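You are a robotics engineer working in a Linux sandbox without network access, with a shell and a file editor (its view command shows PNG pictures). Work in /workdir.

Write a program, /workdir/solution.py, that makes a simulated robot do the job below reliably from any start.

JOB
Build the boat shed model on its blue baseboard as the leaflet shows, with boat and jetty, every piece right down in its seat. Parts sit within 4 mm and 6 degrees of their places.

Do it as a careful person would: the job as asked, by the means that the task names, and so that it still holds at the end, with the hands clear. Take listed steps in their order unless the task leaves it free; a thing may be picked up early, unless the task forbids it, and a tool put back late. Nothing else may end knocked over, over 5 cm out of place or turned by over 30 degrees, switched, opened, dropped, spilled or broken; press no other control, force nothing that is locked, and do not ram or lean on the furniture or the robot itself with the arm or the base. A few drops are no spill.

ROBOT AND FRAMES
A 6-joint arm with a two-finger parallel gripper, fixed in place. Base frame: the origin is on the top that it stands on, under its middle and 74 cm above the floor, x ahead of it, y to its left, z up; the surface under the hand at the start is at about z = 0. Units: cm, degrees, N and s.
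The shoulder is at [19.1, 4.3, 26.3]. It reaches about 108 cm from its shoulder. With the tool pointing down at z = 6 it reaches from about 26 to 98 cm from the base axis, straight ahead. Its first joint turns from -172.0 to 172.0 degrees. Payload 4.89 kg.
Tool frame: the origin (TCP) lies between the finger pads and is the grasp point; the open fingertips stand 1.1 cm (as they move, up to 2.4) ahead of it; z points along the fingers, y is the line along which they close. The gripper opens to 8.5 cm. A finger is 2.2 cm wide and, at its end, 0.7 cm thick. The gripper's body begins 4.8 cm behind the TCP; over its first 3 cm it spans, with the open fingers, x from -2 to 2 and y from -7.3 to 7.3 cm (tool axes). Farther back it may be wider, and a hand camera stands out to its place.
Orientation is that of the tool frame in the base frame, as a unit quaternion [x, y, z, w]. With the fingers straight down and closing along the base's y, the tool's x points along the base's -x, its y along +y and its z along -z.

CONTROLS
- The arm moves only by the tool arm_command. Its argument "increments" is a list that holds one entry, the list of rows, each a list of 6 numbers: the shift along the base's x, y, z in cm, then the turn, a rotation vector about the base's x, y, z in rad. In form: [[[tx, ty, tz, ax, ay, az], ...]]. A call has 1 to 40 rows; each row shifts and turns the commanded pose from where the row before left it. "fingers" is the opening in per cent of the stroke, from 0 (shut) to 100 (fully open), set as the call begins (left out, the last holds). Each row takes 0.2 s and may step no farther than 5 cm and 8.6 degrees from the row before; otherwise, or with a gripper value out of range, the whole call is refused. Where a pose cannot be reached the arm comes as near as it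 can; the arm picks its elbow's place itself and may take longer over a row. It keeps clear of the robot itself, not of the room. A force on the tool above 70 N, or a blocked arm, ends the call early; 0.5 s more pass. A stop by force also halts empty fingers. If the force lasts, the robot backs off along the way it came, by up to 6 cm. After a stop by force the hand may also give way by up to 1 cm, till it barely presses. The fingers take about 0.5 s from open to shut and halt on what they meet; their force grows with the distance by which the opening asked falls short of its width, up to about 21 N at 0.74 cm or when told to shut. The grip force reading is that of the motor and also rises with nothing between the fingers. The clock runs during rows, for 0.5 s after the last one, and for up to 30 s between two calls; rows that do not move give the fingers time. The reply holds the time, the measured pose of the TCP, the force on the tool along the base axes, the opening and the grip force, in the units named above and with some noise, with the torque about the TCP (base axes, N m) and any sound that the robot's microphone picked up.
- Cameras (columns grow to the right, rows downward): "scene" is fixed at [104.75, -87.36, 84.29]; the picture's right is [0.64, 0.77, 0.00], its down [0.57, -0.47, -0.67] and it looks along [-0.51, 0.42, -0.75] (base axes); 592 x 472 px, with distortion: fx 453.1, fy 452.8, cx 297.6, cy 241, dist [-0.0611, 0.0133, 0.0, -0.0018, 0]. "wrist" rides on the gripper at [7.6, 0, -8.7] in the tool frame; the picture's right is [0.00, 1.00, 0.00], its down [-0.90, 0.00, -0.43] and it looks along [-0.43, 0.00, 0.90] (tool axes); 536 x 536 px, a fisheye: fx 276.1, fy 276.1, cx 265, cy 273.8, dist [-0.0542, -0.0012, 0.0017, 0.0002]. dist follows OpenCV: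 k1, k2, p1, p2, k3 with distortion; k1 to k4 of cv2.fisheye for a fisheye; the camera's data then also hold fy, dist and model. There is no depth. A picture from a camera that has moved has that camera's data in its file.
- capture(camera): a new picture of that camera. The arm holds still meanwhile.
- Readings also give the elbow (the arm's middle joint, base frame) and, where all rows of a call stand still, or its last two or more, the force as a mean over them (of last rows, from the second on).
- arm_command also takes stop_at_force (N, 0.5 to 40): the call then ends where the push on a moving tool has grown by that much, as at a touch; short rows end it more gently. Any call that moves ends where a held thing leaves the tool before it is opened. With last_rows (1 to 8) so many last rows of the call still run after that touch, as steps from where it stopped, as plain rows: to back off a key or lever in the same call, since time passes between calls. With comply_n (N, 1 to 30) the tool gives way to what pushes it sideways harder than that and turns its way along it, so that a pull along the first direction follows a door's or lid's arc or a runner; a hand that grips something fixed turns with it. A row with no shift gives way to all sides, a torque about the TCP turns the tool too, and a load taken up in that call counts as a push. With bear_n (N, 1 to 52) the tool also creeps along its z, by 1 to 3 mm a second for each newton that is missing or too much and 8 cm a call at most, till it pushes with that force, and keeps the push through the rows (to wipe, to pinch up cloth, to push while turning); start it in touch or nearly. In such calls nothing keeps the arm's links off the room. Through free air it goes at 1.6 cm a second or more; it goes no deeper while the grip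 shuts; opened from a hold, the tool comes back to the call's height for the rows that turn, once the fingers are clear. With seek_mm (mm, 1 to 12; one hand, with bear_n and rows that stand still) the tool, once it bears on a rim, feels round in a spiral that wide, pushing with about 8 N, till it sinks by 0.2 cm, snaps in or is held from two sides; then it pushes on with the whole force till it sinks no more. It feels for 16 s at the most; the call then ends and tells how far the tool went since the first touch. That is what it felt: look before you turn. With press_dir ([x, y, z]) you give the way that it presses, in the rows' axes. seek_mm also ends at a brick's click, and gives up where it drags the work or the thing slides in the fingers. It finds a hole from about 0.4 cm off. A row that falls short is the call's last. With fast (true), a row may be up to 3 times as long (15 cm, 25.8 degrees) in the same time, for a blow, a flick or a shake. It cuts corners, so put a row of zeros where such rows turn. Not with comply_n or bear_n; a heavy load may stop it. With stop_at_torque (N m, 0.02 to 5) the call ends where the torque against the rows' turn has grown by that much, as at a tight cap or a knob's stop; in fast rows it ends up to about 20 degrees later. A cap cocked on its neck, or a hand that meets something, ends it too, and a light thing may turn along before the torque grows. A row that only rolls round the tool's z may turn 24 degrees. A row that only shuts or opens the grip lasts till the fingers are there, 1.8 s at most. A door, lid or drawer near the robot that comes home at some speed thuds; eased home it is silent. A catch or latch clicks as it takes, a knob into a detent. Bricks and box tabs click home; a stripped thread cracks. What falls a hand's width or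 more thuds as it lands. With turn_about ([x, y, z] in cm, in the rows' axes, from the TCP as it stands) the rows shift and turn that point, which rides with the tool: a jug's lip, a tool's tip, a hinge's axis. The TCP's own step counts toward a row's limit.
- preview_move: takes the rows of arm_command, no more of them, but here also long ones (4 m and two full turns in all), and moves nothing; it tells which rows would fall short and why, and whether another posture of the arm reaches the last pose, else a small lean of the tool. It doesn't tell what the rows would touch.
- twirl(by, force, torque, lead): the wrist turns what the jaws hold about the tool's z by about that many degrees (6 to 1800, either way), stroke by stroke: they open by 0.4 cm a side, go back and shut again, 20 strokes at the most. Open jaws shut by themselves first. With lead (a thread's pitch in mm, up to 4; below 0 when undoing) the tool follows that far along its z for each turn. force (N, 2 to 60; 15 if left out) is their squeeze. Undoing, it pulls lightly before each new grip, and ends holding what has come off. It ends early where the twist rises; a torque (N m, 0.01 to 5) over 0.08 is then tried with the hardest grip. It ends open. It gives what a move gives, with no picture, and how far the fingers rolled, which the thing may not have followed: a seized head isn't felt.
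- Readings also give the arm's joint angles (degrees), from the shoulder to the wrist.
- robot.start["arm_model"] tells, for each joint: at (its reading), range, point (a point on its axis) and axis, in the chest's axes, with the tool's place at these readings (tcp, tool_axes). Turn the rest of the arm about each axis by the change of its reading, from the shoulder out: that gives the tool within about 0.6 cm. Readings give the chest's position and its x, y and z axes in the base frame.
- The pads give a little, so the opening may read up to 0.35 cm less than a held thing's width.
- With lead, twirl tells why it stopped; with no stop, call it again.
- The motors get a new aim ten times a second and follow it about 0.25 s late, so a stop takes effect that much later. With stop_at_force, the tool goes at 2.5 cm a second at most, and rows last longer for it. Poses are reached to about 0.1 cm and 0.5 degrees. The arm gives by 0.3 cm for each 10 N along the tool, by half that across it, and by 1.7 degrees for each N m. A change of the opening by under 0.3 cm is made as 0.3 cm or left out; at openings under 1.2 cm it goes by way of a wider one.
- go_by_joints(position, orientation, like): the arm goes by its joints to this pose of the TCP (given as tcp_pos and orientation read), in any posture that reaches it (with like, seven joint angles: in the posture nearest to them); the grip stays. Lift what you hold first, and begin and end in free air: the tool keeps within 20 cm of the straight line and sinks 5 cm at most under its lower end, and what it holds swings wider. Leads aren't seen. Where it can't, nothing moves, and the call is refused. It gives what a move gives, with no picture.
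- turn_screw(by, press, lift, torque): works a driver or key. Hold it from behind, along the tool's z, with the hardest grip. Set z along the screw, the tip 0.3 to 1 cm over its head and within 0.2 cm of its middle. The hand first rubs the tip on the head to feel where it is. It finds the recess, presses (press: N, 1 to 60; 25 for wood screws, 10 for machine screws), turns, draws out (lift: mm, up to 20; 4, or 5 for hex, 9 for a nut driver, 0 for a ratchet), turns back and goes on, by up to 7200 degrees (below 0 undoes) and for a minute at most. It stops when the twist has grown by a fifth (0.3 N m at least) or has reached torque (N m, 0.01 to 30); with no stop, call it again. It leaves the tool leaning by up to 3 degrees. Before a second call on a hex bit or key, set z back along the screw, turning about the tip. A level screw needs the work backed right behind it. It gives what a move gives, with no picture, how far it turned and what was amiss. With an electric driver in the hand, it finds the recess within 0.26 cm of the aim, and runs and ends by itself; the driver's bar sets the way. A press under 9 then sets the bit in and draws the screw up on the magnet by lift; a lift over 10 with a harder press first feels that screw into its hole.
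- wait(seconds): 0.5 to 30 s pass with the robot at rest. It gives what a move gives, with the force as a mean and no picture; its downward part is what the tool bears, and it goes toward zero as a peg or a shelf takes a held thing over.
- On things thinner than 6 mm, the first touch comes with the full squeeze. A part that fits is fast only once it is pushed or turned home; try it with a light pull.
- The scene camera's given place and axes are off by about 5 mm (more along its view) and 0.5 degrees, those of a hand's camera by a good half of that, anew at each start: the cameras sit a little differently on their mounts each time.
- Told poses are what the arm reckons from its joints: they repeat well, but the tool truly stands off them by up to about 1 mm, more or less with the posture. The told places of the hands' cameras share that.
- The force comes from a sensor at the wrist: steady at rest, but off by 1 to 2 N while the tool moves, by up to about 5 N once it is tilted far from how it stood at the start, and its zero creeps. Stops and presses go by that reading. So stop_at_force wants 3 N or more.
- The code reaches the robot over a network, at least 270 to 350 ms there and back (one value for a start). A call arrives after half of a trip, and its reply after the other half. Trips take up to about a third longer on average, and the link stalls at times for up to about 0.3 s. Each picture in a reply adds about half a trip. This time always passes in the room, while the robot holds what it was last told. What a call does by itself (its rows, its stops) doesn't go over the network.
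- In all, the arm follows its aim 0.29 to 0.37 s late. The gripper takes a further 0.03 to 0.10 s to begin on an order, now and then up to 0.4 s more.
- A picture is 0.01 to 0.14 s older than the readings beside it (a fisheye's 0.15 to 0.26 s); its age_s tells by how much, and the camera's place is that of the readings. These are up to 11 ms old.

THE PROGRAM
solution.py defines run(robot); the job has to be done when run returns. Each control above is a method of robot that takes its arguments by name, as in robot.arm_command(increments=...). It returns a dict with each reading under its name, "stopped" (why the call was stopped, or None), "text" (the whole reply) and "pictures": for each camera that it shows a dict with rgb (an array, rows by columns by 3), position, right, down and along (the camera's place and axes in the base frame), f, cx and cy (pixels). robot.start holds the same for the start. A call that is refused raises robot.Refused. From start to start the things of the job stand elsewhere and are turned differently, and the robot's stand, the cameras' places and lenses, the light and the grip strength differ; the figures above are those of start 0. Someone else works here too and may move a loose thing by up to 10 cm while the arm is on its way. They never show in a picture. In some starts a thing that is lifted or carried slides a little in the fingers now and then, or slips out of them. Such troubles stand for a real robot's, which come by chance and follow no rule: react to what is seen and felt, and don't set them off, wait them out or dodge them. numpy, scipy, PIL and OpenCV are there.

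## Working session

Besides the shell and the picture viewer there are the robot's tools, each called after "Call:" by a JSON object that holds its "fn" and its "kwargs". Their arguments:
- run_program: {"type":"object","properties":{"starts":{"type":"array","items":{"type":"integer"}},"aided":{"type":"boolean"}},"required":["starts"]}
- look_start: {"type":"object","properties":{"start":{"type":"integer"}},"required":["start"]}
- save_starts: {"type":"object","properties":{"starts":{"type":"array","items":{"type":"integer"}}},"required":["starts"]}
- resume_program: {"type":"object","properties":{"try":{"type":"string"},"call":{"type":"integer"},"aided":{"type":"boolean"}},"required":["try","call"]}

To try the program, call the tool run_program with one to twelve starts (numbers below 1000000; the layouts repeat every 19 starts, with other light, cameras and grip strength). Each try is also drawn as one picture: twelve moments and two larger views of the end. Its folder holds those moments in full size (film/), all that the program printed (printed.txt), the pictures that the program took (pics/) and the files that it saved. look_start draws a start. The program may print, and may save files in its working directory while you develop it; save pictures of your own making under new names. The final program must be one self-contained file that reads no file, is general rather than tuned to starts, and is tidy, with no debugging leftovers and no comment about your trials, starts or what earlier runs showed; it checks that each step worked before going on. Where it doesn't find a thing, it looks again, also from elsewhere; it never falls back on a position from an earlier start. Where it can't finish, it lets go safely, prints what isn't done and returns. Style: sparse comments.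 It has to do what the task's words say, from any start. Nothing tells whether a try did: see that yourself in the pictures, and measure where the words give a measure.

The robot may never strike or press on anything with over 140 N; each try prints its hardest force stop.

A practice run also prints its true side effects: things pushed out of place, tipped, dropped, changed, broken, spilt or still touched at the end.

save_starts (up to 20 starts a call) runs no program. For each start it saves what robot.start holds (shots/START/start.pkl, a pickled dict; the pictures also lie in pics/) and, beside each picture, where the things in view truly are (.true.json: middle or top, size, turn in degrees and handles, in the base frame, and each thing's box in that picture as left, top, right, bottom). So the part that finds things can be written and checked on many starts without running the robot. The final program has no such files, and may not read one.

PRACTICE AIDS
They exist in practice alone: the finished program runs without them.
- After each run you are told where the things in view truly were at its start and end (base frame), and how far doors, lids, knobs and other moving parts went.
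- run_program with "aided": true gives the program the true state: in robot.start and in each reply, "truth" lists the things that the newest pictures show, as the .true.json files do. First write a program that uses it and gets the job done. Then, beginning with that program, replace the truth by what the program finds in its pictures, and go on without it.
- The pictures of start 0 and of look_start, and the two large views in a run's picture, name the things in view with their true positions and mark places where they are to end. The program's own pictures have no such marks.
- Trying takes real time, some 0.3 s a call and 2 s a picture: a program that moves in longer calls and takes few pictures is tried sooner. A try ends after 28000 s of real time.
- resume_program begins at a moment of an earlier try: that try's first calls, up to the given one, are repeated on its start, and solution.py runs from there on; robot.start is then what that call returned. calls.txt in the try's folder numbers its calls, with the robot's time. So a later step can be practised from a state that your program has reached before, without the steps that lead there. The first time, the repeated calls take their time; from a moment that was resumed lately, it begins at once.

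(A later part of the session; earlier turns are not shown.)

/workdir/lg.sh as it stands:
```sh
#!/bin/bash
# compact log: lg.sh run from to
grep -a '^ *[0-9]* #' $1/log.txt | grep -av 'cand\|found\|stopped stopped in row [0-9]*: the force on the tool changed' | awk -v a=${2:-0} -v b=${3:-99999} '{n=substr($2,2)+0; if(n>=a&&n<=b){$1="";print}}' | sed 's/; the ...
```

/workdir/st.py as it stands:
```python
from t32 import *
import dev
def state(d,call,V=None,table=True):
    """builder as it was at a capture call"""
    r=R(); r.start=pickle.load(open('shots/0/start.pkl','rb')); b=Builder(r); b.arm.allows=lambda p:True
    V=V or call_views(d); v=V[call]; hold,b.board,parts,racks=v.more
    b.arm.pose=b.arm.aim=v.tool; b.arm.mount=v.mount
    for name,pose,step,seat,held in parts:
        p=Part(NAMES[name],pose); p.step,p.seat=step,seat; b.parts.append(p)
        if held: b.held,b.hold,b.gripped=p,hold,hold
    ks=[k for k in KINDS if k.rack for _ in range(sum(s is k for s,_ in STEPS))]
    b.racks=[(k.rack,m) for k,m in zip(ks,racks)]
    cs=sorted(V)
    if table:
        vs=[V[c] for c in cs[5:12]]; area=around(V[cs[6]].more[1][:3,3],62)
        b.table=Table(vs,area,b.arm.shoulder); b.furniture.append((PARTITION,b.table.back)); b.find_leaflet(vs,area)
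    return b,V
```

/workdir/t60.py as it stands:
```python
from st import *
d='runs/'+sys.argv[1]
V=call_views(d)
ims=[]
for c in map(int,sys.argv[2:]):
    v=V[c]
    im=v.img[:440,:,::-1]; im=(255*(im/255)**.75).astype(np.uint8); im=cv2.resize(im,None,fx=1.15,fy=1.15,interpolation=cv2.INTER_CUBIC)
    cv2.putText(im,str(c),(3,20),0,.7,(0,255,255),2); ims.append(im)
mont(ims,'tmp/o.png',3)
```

```bash
cd /workdir; ./lg.sh runs/029_start95 640 850 190 | grep -v ' board \| hold \|truth-est'| head -90
```

```text
 #645 notches [ 0.02 -0.02 0.01]
 #647 left [-0. -0. 2.03 -0. 0.02 1.97] [-0.1 -0.2 0.7]
 #648 left [-0.04 -0.03 0.31 -0.04 -0.01 0.43] [-0.2 -0.1 1.6]
 #649 left [-0.07 -0.06 0.31 -0.07 -0.03 0.38] [-0.5 0.4 2.1]
 #650 left [-0.08 -0.05 0.06 -0.07 -0.09 0.33] [-0.5 0.4 2.1]
 #650 left [-0.11 -0.06 0.15 -0.11 -0.08 0.23] [-0.5 0.4 2.1]
 #650 NOT IN
 #655 notches [-0. -0.01 0.01]
 #658 left [ 0.02 -0.06 2.07 0.02 -0.07 2.07] [-0.2 -0.1 0.4]
 #659 left [-0.05 -0.03 0.16 -0.05 -0.05 0.29] [-0.7 0.1 2.4]
 #660 left [-0.05 -0.03 0.11 -0.05 -0.04 0.25] [-0.2 0. 2.1]
 #661 left [-0.04 -0.03 -0.02 -0.04 -0.07 -0.01] [-0.2 0. 2.1]
 #661 left [-0.1 -0.03 0.14 -0.1 -0.06 0.09] [-0.2 0. 2.1]
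 #664 sits purlin [0.01 -0.06 0.68 | yaw -0.0 tilt -1.1 -0.1] 0.86 142 0.87
 #676 sits purlin [0.04 0.01 0.57 | yaw 0.0 tilt -2.5 -3.1] 0.88 1203 1.01
 #676 TROUBLE the purlin is not down in its seat
 #777 sits purlin [0.06 0.07 0.12 | yaw -0.2 tilt 0.2 0.1] 0.85 1222 0.19
 #777 sits purlin [0.04 0.01 0.06 | yaw -0.1 tilt -0.2 -0.4] 0.74 1034 0.10
 #777 sits truss [-0.03 0.01 0.06 | yaw 0.3 tilt -0.0 -0.1] 0.74 1131 0.08
 #777 sits truss [-0.03 -0.01 0.10 | yaw 0.3 tilt 0.0 0.1] 0.68 1410 0.12
 #777 sits truss [-0.06 -0.01 0.12 | yaw 0.2 tilt -0.1 -0.0] 0.67 1276 0.15
 #777 sits jetty [0.01 -0.00 0.02 | yaw -0.1 tilt 0.1 0.1] 0.90 560 0.03
 #801 preview would fall short: row 3, 4, 5 (row 3: the arm would meet the robot's body; short by 4.7 cm and 3.0 degrees; no clear posture reaches the last pose from here; it does with the t
 #802 preview would fall short: row 3, 4, 5 (row 3: the arm would meet the robot's body; short by 4.6 cm and 3.0 degrees; no clear posture reaches the last pose from here; it does with the t
 #803 preview would fall short: row 3, 4, 5 (row 3: the arm would meet the robot's body; short by 4.6 cm and 3.0 degrees; no clear posture reaches the last pose from here; it does with the t
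 #804 plan purlin (array([0., 0., 1.]), array([-2.5 , 0. , 0.95]), -30, 180, 0.9, np.float64(2.37), 1) 4.10 False
 #807 refit purlin [0.12 -0.34 0.51 | yaw -0.6 tilt -1.9 1.8] 0.51 191 [0.45 0.44 0.48 0.41 0.42 0.36]
 #807 TROUBLE the purlin is not where it was
 #808 preview would fall short: row 6, 7, 8, 9, 10, 11, 12, 13, 14, 15, 16, 17, 18, 19, 20, 21, 22, 23, 24, 25, 26, 27, 28, 29, 30 (row 6: the arm would meet the robot's body; short by 0.3 c
 #809 preview would fall short: row 14, 15, 16, 17, 18, 19, 20, 21, 22, 23, 24, 25, 26, 27, 28, 29, 30, 31, 32 (row 14: the arm would meet the robot's body; short by 0.4 cm and 5.0 degrees; 
 #810 preview would fall short: row 15, 16, 17, 18, 19, 20, 21, 22, 23, 24, 25, 26, 27, 28, 29, 30, 31, 32 (row 15: the arm would meet the robot's body; short by 0.4 cm and 5.0 degrees; no c
 #811 preview would fall short: row 11, 12, 13, 14, 15, 16, 17, 18, 19, 20, 21, 22, 23, 24, 25, 26, 27, 28, 29, 30, 31, 32 (row 11: the arm would meet the robot's body; short by 0.3 cm and 6
 #812 preview would fall short: row 7, 8, 9, 10, 11, 12, 13, 14, 15, 16, 17, 18, 19, 20, 21, 22, 23, 24, 25, 26, 27, 28, 29, 30, 31, 32, 33 (row 7: the arm would meet the robot's body; short
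 #813 preview would fall short: row 8, 9, 10, 11, 12, 13, 14, 15, 16, 17, 18, 19, 20, 21, 22, 23, 24, 25, 26, 27, 28, 29, 30, 31 (row 8: the arm would meet the robot's body; short by 0.3 cm 
 #814 preview would fall short: row 17, 18, 19, 20, 21, 22, 23, 24, 25, 26, 27, 28, 29, 30, 31, 32, 33 (row 17: the arm would meet the robot's body; short by 0.2 cm and 6.0 degrees; no clear
 #815 preview would fall short: row 9, 10, 11, 12, 13, 14, 15, 16, 17, 18, 19, 20, 21, 22, 23, 24, 25, 26, 27, 28, 29, 30, 31, 32, 33, 34, 35 (row 9: the arm would meet the robot's body; sho
 #816 preview would fall short: row 20, 21, 22, 23, 24, 25, 26, 27, 28, 29, 30, 31, 32, 33, 34, 36, 37, 38 (row 20: the arm would meet the robot's body; short by 0.3 cm and 6.0 degrees; no c
 #817 preview would fall short: row 18, 19, 20, 21, 22, 23, 24, 25, 26, 27, 28, 29, 30, 31, 32, 33 (row 18: the arm would meet the robot's body; short by 0.2 cm and 5.0 degrees; no clear pos
 #818 preview would fall short: row 12, 13, 14, 15, 16, 17, 18, 19, 20, 21, 22, 23, 24, 25, 26, 27, 28, 29, 30, 31, 32, 33 (row 12: the arm would meet the robot's body; short by 0.1 cm and 6
 #819 preview would fall short: row 22, 23, 24, 25, 26, 27, 28, 29, 30, 31, 32, 33, 34, 35 (row 22: the arm would meet the robot's body; short by 0.1 cm and 6.0 degrees; no clear posture rea
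 #820 preview would fall short: row 25, 26, 27, 28, 29, 30, 31, 32, 33, 35, 36, 37 (row 25: the arm would meet the robot's body; short by 0.3 cm and 6.0 degrees; no clear posture reaches the
 #821 preview would fall short: row 27, 28, 29, 30, 31, 32, 33, 34, 35, 37, 38, 39 (row 27: the arm would meet the robot's body; short by 0.1 cm and 4.0 degrees; no clear posture reaches the
 #822 preview would fall short: row 23, 24, 25, 26, 27, 28, 29, 30, 31, 32, 33, 34, 35 (row 23: the arm would meet the robot's body; short by 0.1 cm and 4.0 degrees; no clear posture reaches
 #823 preview would fall short: row 21, 22, 23, 24, 25, 26, 27, 28, 29, 30, 31, 32, 33, 34, 35, 36 (row 21: the arm would meet the robot's body; short by 0.1 cm and 3.0 degrees; no clear pos
 #824 preview would fall short: row 32, 33, 34, 35, 36, 37, 38 (row 32: the arm would meet the robot's body; short by 0.1 cm and 3.0 degrees; no clear posture reaches the last pose from here
 #825 preview would fall short: row 20 (row 20: the arm would meet the robot's body; short by 1.5 cm and 0.0 degrees; no clear posture reaches the last pose from here; it does with the tool 
 #826 preview would fall short: row 21 (row 21: the arm would meet the robot's body; short by 1.7 cm and 0.0 degrees; no clear posture reaches the last pose from here; it does with the tool 
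 #827 preview would fall short: row 33, 34, 35, 36, 37, 38 (row 33: the arm would meet the robot's body; short by 0.1 cm and 5.0 degrees; no clear posture reaches the last pose from here; it
 #827 TROUBLE there is no clear way for the hand
 #828 preview would fall short: row 6, 7, 8, 9, 10, 11, 12, 13, 14, 15, 16, 17, 18, 19, 20, 21, 22, 23, 24, 25, 26, 27, 28, 29, 30 (row 6: the arm would meet the robot's body; short by 0.3 c
 #829 preview would fall short: row 14, 15, 16, 17, 18, 19, 20, 21, 22, 23, 24, 25, 26, 27, 28, 29, 30, 31, 32 (row 14: the arm would meet the robot's body; short by 0.4 cm and 5.0 degrees; 
 #830 preview would fall short: row 15, 16, 17, 18, 19, 20, 21, 22, 23, 24, 25, 26, 27, 28, 29, 30, 31, 32 (row 15: the arm would meet the robot's body; short by 0.4 cm and 5.0 degrees; no c
 #831 preview would fall short: row 11, 12, 13, 14, 15, 16, 17, 18, 19, 20, 21, 22, 23, 24, 25, 26, 27, 28, 29, 30, 31, 32 (row 11: the arm would meet the robot's body; short by 0.3 cm and 6
 #832 preview would fall short: row 7, 8, 9, 10, 11, 12, 13, 14, 15, 16, 17, 18, 19, 20, 21, 22, 23, 24, 25, 26, 27, 28, 29, 30, 31, 32, 33 (row 7: the arm would meet the robot's body; short
 #833 preview would fall short: row 8, 9, 10, 11, 12, 13, 14, 15, 16, 17, 18, 19, 20, 21, 22, 23, 24, 25, 26, 27, 28, 29, 30, 31 (row 8: the arm would meet the robot's body; short by 0.3 cm 
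 #834 preview would fall short: row 17, 18, 19, 20, 21, 22, 23, 24, 25, 26, 27, 28, 29, 30, 31, 32, 33 (row 17: the arm would meet the robot's body; short by 0.2 cm and 6.0 degrees; no clear
 #835 preview would fall short: row 9, 10, 11, 12, 13, 14, 15, 16, 17, 18, 19, 20, 21, 22, 23, 24, 25, 26, 27, 28, 29, 30, 31, 32, 33, 34, 35 (row 9: the arm would meet the robot's body; sho
 #836 preview would fall short: row 20, 21, 22, 23, 24, 25, 26, 27, 28, 29, 30, 31, 32, 33, 34, 36, 37, 38 (row 20: the arm would meet the robot's body; short by 0.3 cm and 6.0 degrees; no c
 #837 preview would fall short: row 18, 19, 20, 21, 22, 23, 24, 25, 26, 27, 28, 29, 30, 31, 32, 33 (row 18: the arm would meet the robot's body; short by 0.2 cm and 5.0 degrees; no clear pos
 #838 preview would fall short: row 12, 13, 14, 15, 16, 17, 18, 19, 20, 21, 22, 23, 24, 25, 26, 27, 28, 29, 30, 31, 32, 33 (row 12: the arm would meet the robot's body; short by 0.1 cm and 6
 #839 preview would fall short: row 22, 23, 24, 25, 26, 27, 28, 29, 30, 31, 32, 33, 34, 35 (row 22: the arm would meet the robot's body; short by 0.1 cm and 6.0 degrees; no clear posture rea
 #840 preview would fall short: row 25, 26, 27, 28, 29, 30, 31, 32, 33, 35, 36, 37 (row 25: the arm would meet the robot's body; short by 0.3 cm and 6.0 degrees; no clear posture reaches the
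 #841 preview would fall short: row 27, 28, 29, 30, 31, 32, 33, 34, 35, 37, 38, 39 (row 27: the arm would meet the robot's body; short by 0.1 cm and 4.0 degrees; no clear posture reaches the
 #842 preview would fall short: row 23, 24, 25, 26, 27, 28, 29, 30, 31, 32, 33, 34, 35 (row 23: the arm would meet the robot's body; short by 0.1 cm and 4.0 degrees; no clear posture reaches
 #843 preview would fall short: row 21, 22, 23, 24, 25, 26, 27, 28, 29, 30, 31, 32, 33, 34, 35, 36 (row 21: the arm would meet the robot's body; short by 0.1 cm and 3.0 degrees; no clear pos
 #844 preview would fall short: row 32, 33, 34, 35, 36, 37, 38 (row 32: the arm would meet the robot's body; short by 0.1 cm and 3.0 degrees; no clear posture reaches the last pose from here
 #845 preview would fall short: row 20 (row 20: the arm would meet the robot's body; short by 1.5 cm and 0.0 degrees; no clear posture reaches the last pose from here; it does with the tool 
 #846 preview would fall short: row 21 (row 21: the arm would meet the robot's body; short by 1.7 cm and 0.0 degrees; no clear posture reaches the last pose from here; it does with the tool 
 #847 preview would fall short: row 33, 34, 35, 36, 37, 38 (row 33: the arm would meet the robot's body; short by 0.1 cm and 5.0 degrees; no clear posture reaches the last pose from here; it
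 #847 TROUBLE there is no clear way for the hand
 #848 preview would fall short: row 6, 7, 8, 9, 10, 11, 12, 13, 14, 15, 16, 17, 18, 19, 20, 21, 22, 23, 24, 25, 26, 27, 28, 29, 30 (row 6: the arm would meet the robot's body; short by 0.3 c
 #849 preview would fall short: row 14, 15, 16, 17, 18, 19, 20, 21, 22, 23, 24, 25, 26, 27, 28, 29, 30, 31, 32 (row 14: the arm would meet the robot's body; short by 0.4 cm and 5.0 degrees; 
 #850 preview would fall short: row 15, 16, 17, 18, 19, 20, 21, 22, 23, 24, 25, 26, 27, 28, 29, 30, 31, 32 (row 15: the arm would meet the robot's body; short by 0.4 cm and 5.0 degrees; no c
```

```bash
cd /workdir; grep -a '^ *[0-9]* #' runs/029_start95/log.txt | awk '{n=substr($2,2)+0; if(n>=676&&n<=808){$1="";print}}' | grep -av 'cand\| board \| hold \|truth-est\|stopped' | cut -c1-330 | head -60; grep -a 'found purlin\|forgot' runs/029_start95/log.txt | cut -c1-150; sed -n '800,810p' runs/029_start95/calls.txt | cut -c1-200
```

```text
 #676 sits purlin [0.04 0.01 0.57 | yaw 0.0 tilt -2.5 -3.1] 0.88 1203 1.01
 #676 TROUBLE the purlin is not down in its seat
 #777 sits purlin [0.06 0.07 0.12 | yaw -0.2 tilt 0.2 0.1] 0.85 1222 0.19
 #777 sits purlin [0.04 0.01 0.06 | yaw -0.1 tilt -0.2 -0.4] 0.74 1034 0.10
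 #777 sits truss [-0.03 0.01 0.06 | yaw 0.3 tilt -0.0 -0.1] 0.74 1131 0.08
 #777 sits truss [-0.03 -0.01 0.10 | yaw 0.3 tilt 0.0 0.1] 0.68 1410 0.12
 #777 sits truss [-0.06 -0.01 0.12 | yaw 0.2 tilt -0.1 -0.0] 0.67 1276 0.15
 #777 sits jetty [0.01 -0.00 0.02 | yaw -0.1 tilt 0.1 0.1] 0.90 560 0.03
 #800 found purlin [-10.02 -36.76 8.86 | yaw -175.5 tilt 17.3 -51.4] 0.73
 #801 preview would fall short: row 3, 4, 5 (row 3: the arm would meet the robot's body; short by 4.7 cm and 3.0 degrees; no clear posture reaches the last pose from here; it does with the tool turned by [-9.0, 27.
 #802 preview would fall short: row 3, 4, 5 (row 3: the arm would meet the robot's body; short by 4.6 cm and 3.0 degrees; no clear posture reaches the last pose from here; it does with the tool turned by [-9.0, 27.
 #803 preview would fall short: row 3, 4, 5 (row 3: the arm would meet the robot's body; short by 4.6 cm and 3.0 degrees; no clear posture reaches the last pose from here; it does with the tool turned by [-9.0, 27.
 #804 plan purlin (array([0., 0., 1.]), array([-2.5 , 0. , 0.95]), -30, 180, 0.9, np.float64(2.37), 1) 4.10 False
 #807 refit purlin [0.12 -0.34 0.51 | yaw -0.6 tilt -1.9 1.8] 0.51 191 [0.45 0.44 0.48 0.41 0.42 0.36]
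 #807 TROUBLE the purlin is not where it was
 #808 preview would fall short: row 6, 7, 8, 9, 10, 11, 12, 13, 14, 15, 16, 17, 18, 19, 20, 21, 22, 23, 24, 25, 26, 27, 28, 29, 30 (row 6: the arm would meet the robot's body; short by 0.3 cm and 4.0 degrees; no cl
  77 #38 found purlin [24.15 -12.63 0.06 | yaw 137.4 tilt 0.0 0.0] 0.88
  77 #38 found purlin [32.51 -11.74 0.07 | yaw 134.6 tilt -0.0 0.1] 0.87
  77 #38 found purlin [20.58 -19.12 0.03 | yaw 135.2 tilt -0.0 0.0] 0.95
1633 #800 found purlin [-10.02 -36.76 8.86 | yaw -175.5 tilt 17.3 -51.4] 0.73
800 1762.2 s capture
801 1774.6 s preview_move
802 1774.9 s preview_move
803 1775.2 s preview_move
804 1775.5 s preview_move
805 1776.0 s preview_move
806 1781.2 s arm_command
807 1781.5 s capture
808 1782.2 s preview_move
809 1782.6 s preview_move
810 1783.0 s preview_move
```

View /workdir/runs/029_start95/film.png

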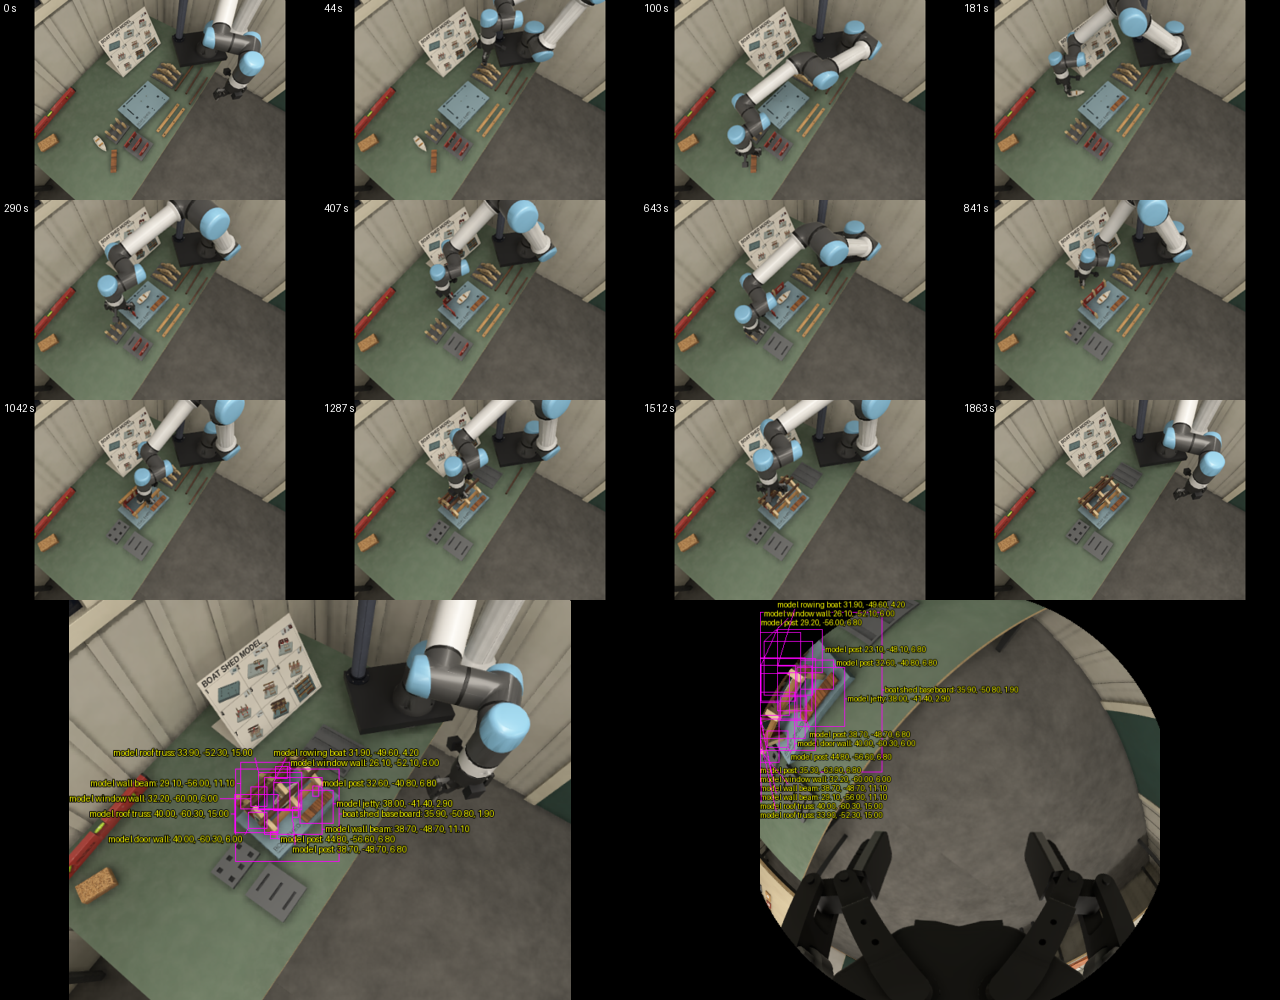

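```bash
cd /workdir; ./lg.sh runs/029_start95 630 680 190 | head -50; python3 t60.py 029_start95 650 661 664 667 670 676
```

```text
 #632 refit purlin [-0.11 -0.03 0.03 | yaw -0.1 tilt -0.1 -0.0] 0.98 217 [0.94 0.99 1. 0.99 1. 0.98]
 #632 notches up 0.86
 #635 refit purlin [0.23 0.06 -0.01 | yaw 0.0 tilt 0.0 0.0] 0.99 154 [1. 0.99 1. 0.99 1. 0.99]
 #635 notches up 0.52
 #638 gripped 1.20 [ 0.1 -0.1 0.8] [0.05 -0.01 0.03 | yaw -0.4 tilt 0.1 0.2]
 #639 insert 18 0.00
 #642 hold [ 0.03 -0.01 -0.13 0. 0.09 0.08] 0.99 96 [1. 1. 1.]
 #642 hold [ 0.03 -0.01 -0.12 0. 0.21 0.09] 0.98 96 [1. 0.99 1. ]
 #642 board [0.01 0.03 0.10 | yaw 0.0 tilt -0.0 -0.0] 0.95 187 [1. 0.93 0.96]
 #645 hold [ 0.01 -0.01 -0.18 0.01 0.06 0.06] 0.95 94 [1. 0.98 1. ]
 #645 hold [ 0.01 -0.01 -0.17 0.02 0.14 0.06] 0.94 97 [1. 0.98 1. ]
 #645 board [-0.02 -0.01 -0.05 | yaw 0.1 tilt -0.0 -0.0] 0.95 184 [1. 0.94 0.98]
 #645 notches [ 0.02 -0.02 0.01]
 #647 left [-0. -0. 2.03 -0. 0.02 1.97] [-0.1 -0.2 0.7]
 #648 left [-0.04 -0.03 0.31 -0.04 -0.01 0.43] [-0.2 -0.1 1.6]
 #649 left [-0.07 -0.06 0.31 -0.07 -0.03 0.38] [-0.5 0.4 2.1]
 #650 hold [ 0.04 -0. 0.06 0. -0.54 -0.04] 0.92 89 [1. 0.98 0.99]
 #650 hold [ 0.03 -0. 0.06 0. -1.47 -0.03] 0.91 81 [1. 0.98 0.99]
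 #650 board [0.02 -0.00 -0.02 | yaw -0.1 tilt 0.0 0.0] 0.91 183 [0.96 0.9 0.94]
 #650 left [-0.08 -0.05 0.06 -0.07 -0.09 0.33] [-0.5 0.4 2.1]
 #650 left [-0.11 -0.06 0.15 -0.11 -0.08 0.23] [-0.5 0.4 2.1]
 #650 NOT IN
 #652 hold [ 0.05 -0.01 0.01 -0. -0.56 0.04] 0.97 87 [1. 0.99 1. ]
 #652 hold [ 0.06 -0.02 -0.09 0. -1.64 0.03] 0.94 78 [1. 0.99 1. ]
 #652 board [-0.01 0.04 0.01 | yaw -0.0 tilt -0.0 0.0] 0.94 189 [1. 0.92 0.98]
 #655 hold [ 0.05 0.01 0.03 -0. -0.53 -0.01] 0.92 87 [1. 0.98 0.99]
 #655 hold [ 0.05 0. -0.08 0. -1.63 0.04] 0.94 79 [1. 0.98 1. ]
 #655 board [-0.01 -0.04 -0.02 | yaw 0.1 tilt -0.0 -0.0] 0.91 184 [1. 0.87 0.95]
 #655 notches [-0. -0.01 0.01]
 #658 left [ 0.02 -0.06 2.07 0.02 -0.07 2.07] [-0.2 -0.1 0.4]
 #659 left [-0.05 -0.03 0.16 -0.05 -0.05 0.29] [-0.7 0.1 2.4]
 #660 left [-0.05 -0.03 0.11 -0.05 -0.04 0.25] [-0.2 0. 2.1]
 #661 hold [ 0.07 0. 0.15 0. -0.15 -0.04] 0.77 87 [0.62 0.69 0.93]
 #661 hold [ 0.03 0.01 0.06 -0. -2.2 -0. ] 0.87 78 [1. 0.95 0.99]
 #661 board [0.01 0.02 0.03 | yaw -0.1 tilt 0.0 -0.0] 0.92 182 [1. 0.87 0.93]
 #661 left [-0.04 -0.03 -0.02 -0.04 -0.07 -0.01] [-0.2 0. 2.1]
 #661 left [-0.1 -0.03 0.14 -0.1 -0.06 0.09] [-0.2 0. 2.1]
 #664 board [-0.02 -0.02 0.01 | yaw 0.1 tilt -0.0 0.0] 0.85 194 [0.96 0.78 0.9 ]
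 #664 sits purlin [0.01 -0.06 0.68 | yaw -0.0 tilt -1.1 -0.1] 0.86 142 0.87
 #676 board [-0.01 0.01 -0.02 | yaw -0.0 tilt 0.0 0.0] 0.92 207 [0.96 0.88 0.92]
 #676 board [-0.02 -0.09 -0.02 | yaw 0.0 tilt -0.0 -0.0] 0.87 235 [0.85 0.91 0.9 ]
 #676 board [0.06 0.09 0.02 | yaw -0.2 tilt 0.0 0.0] 0.92 220 [1. 0.79 0.92]
 #676 board [-0.05 -0.04 -0.06 | yaw 0.1 tilt -0.0 0.0] 0.87 287 [0.68 0.99 0.88]
 #676 sits purlin [0.04 0.01 0.57 | yaw 0.0 tilt -2.5 -3.1] 0.88 1203 1.01
 #676 TROUBLE the purlin is not down in its seat
```

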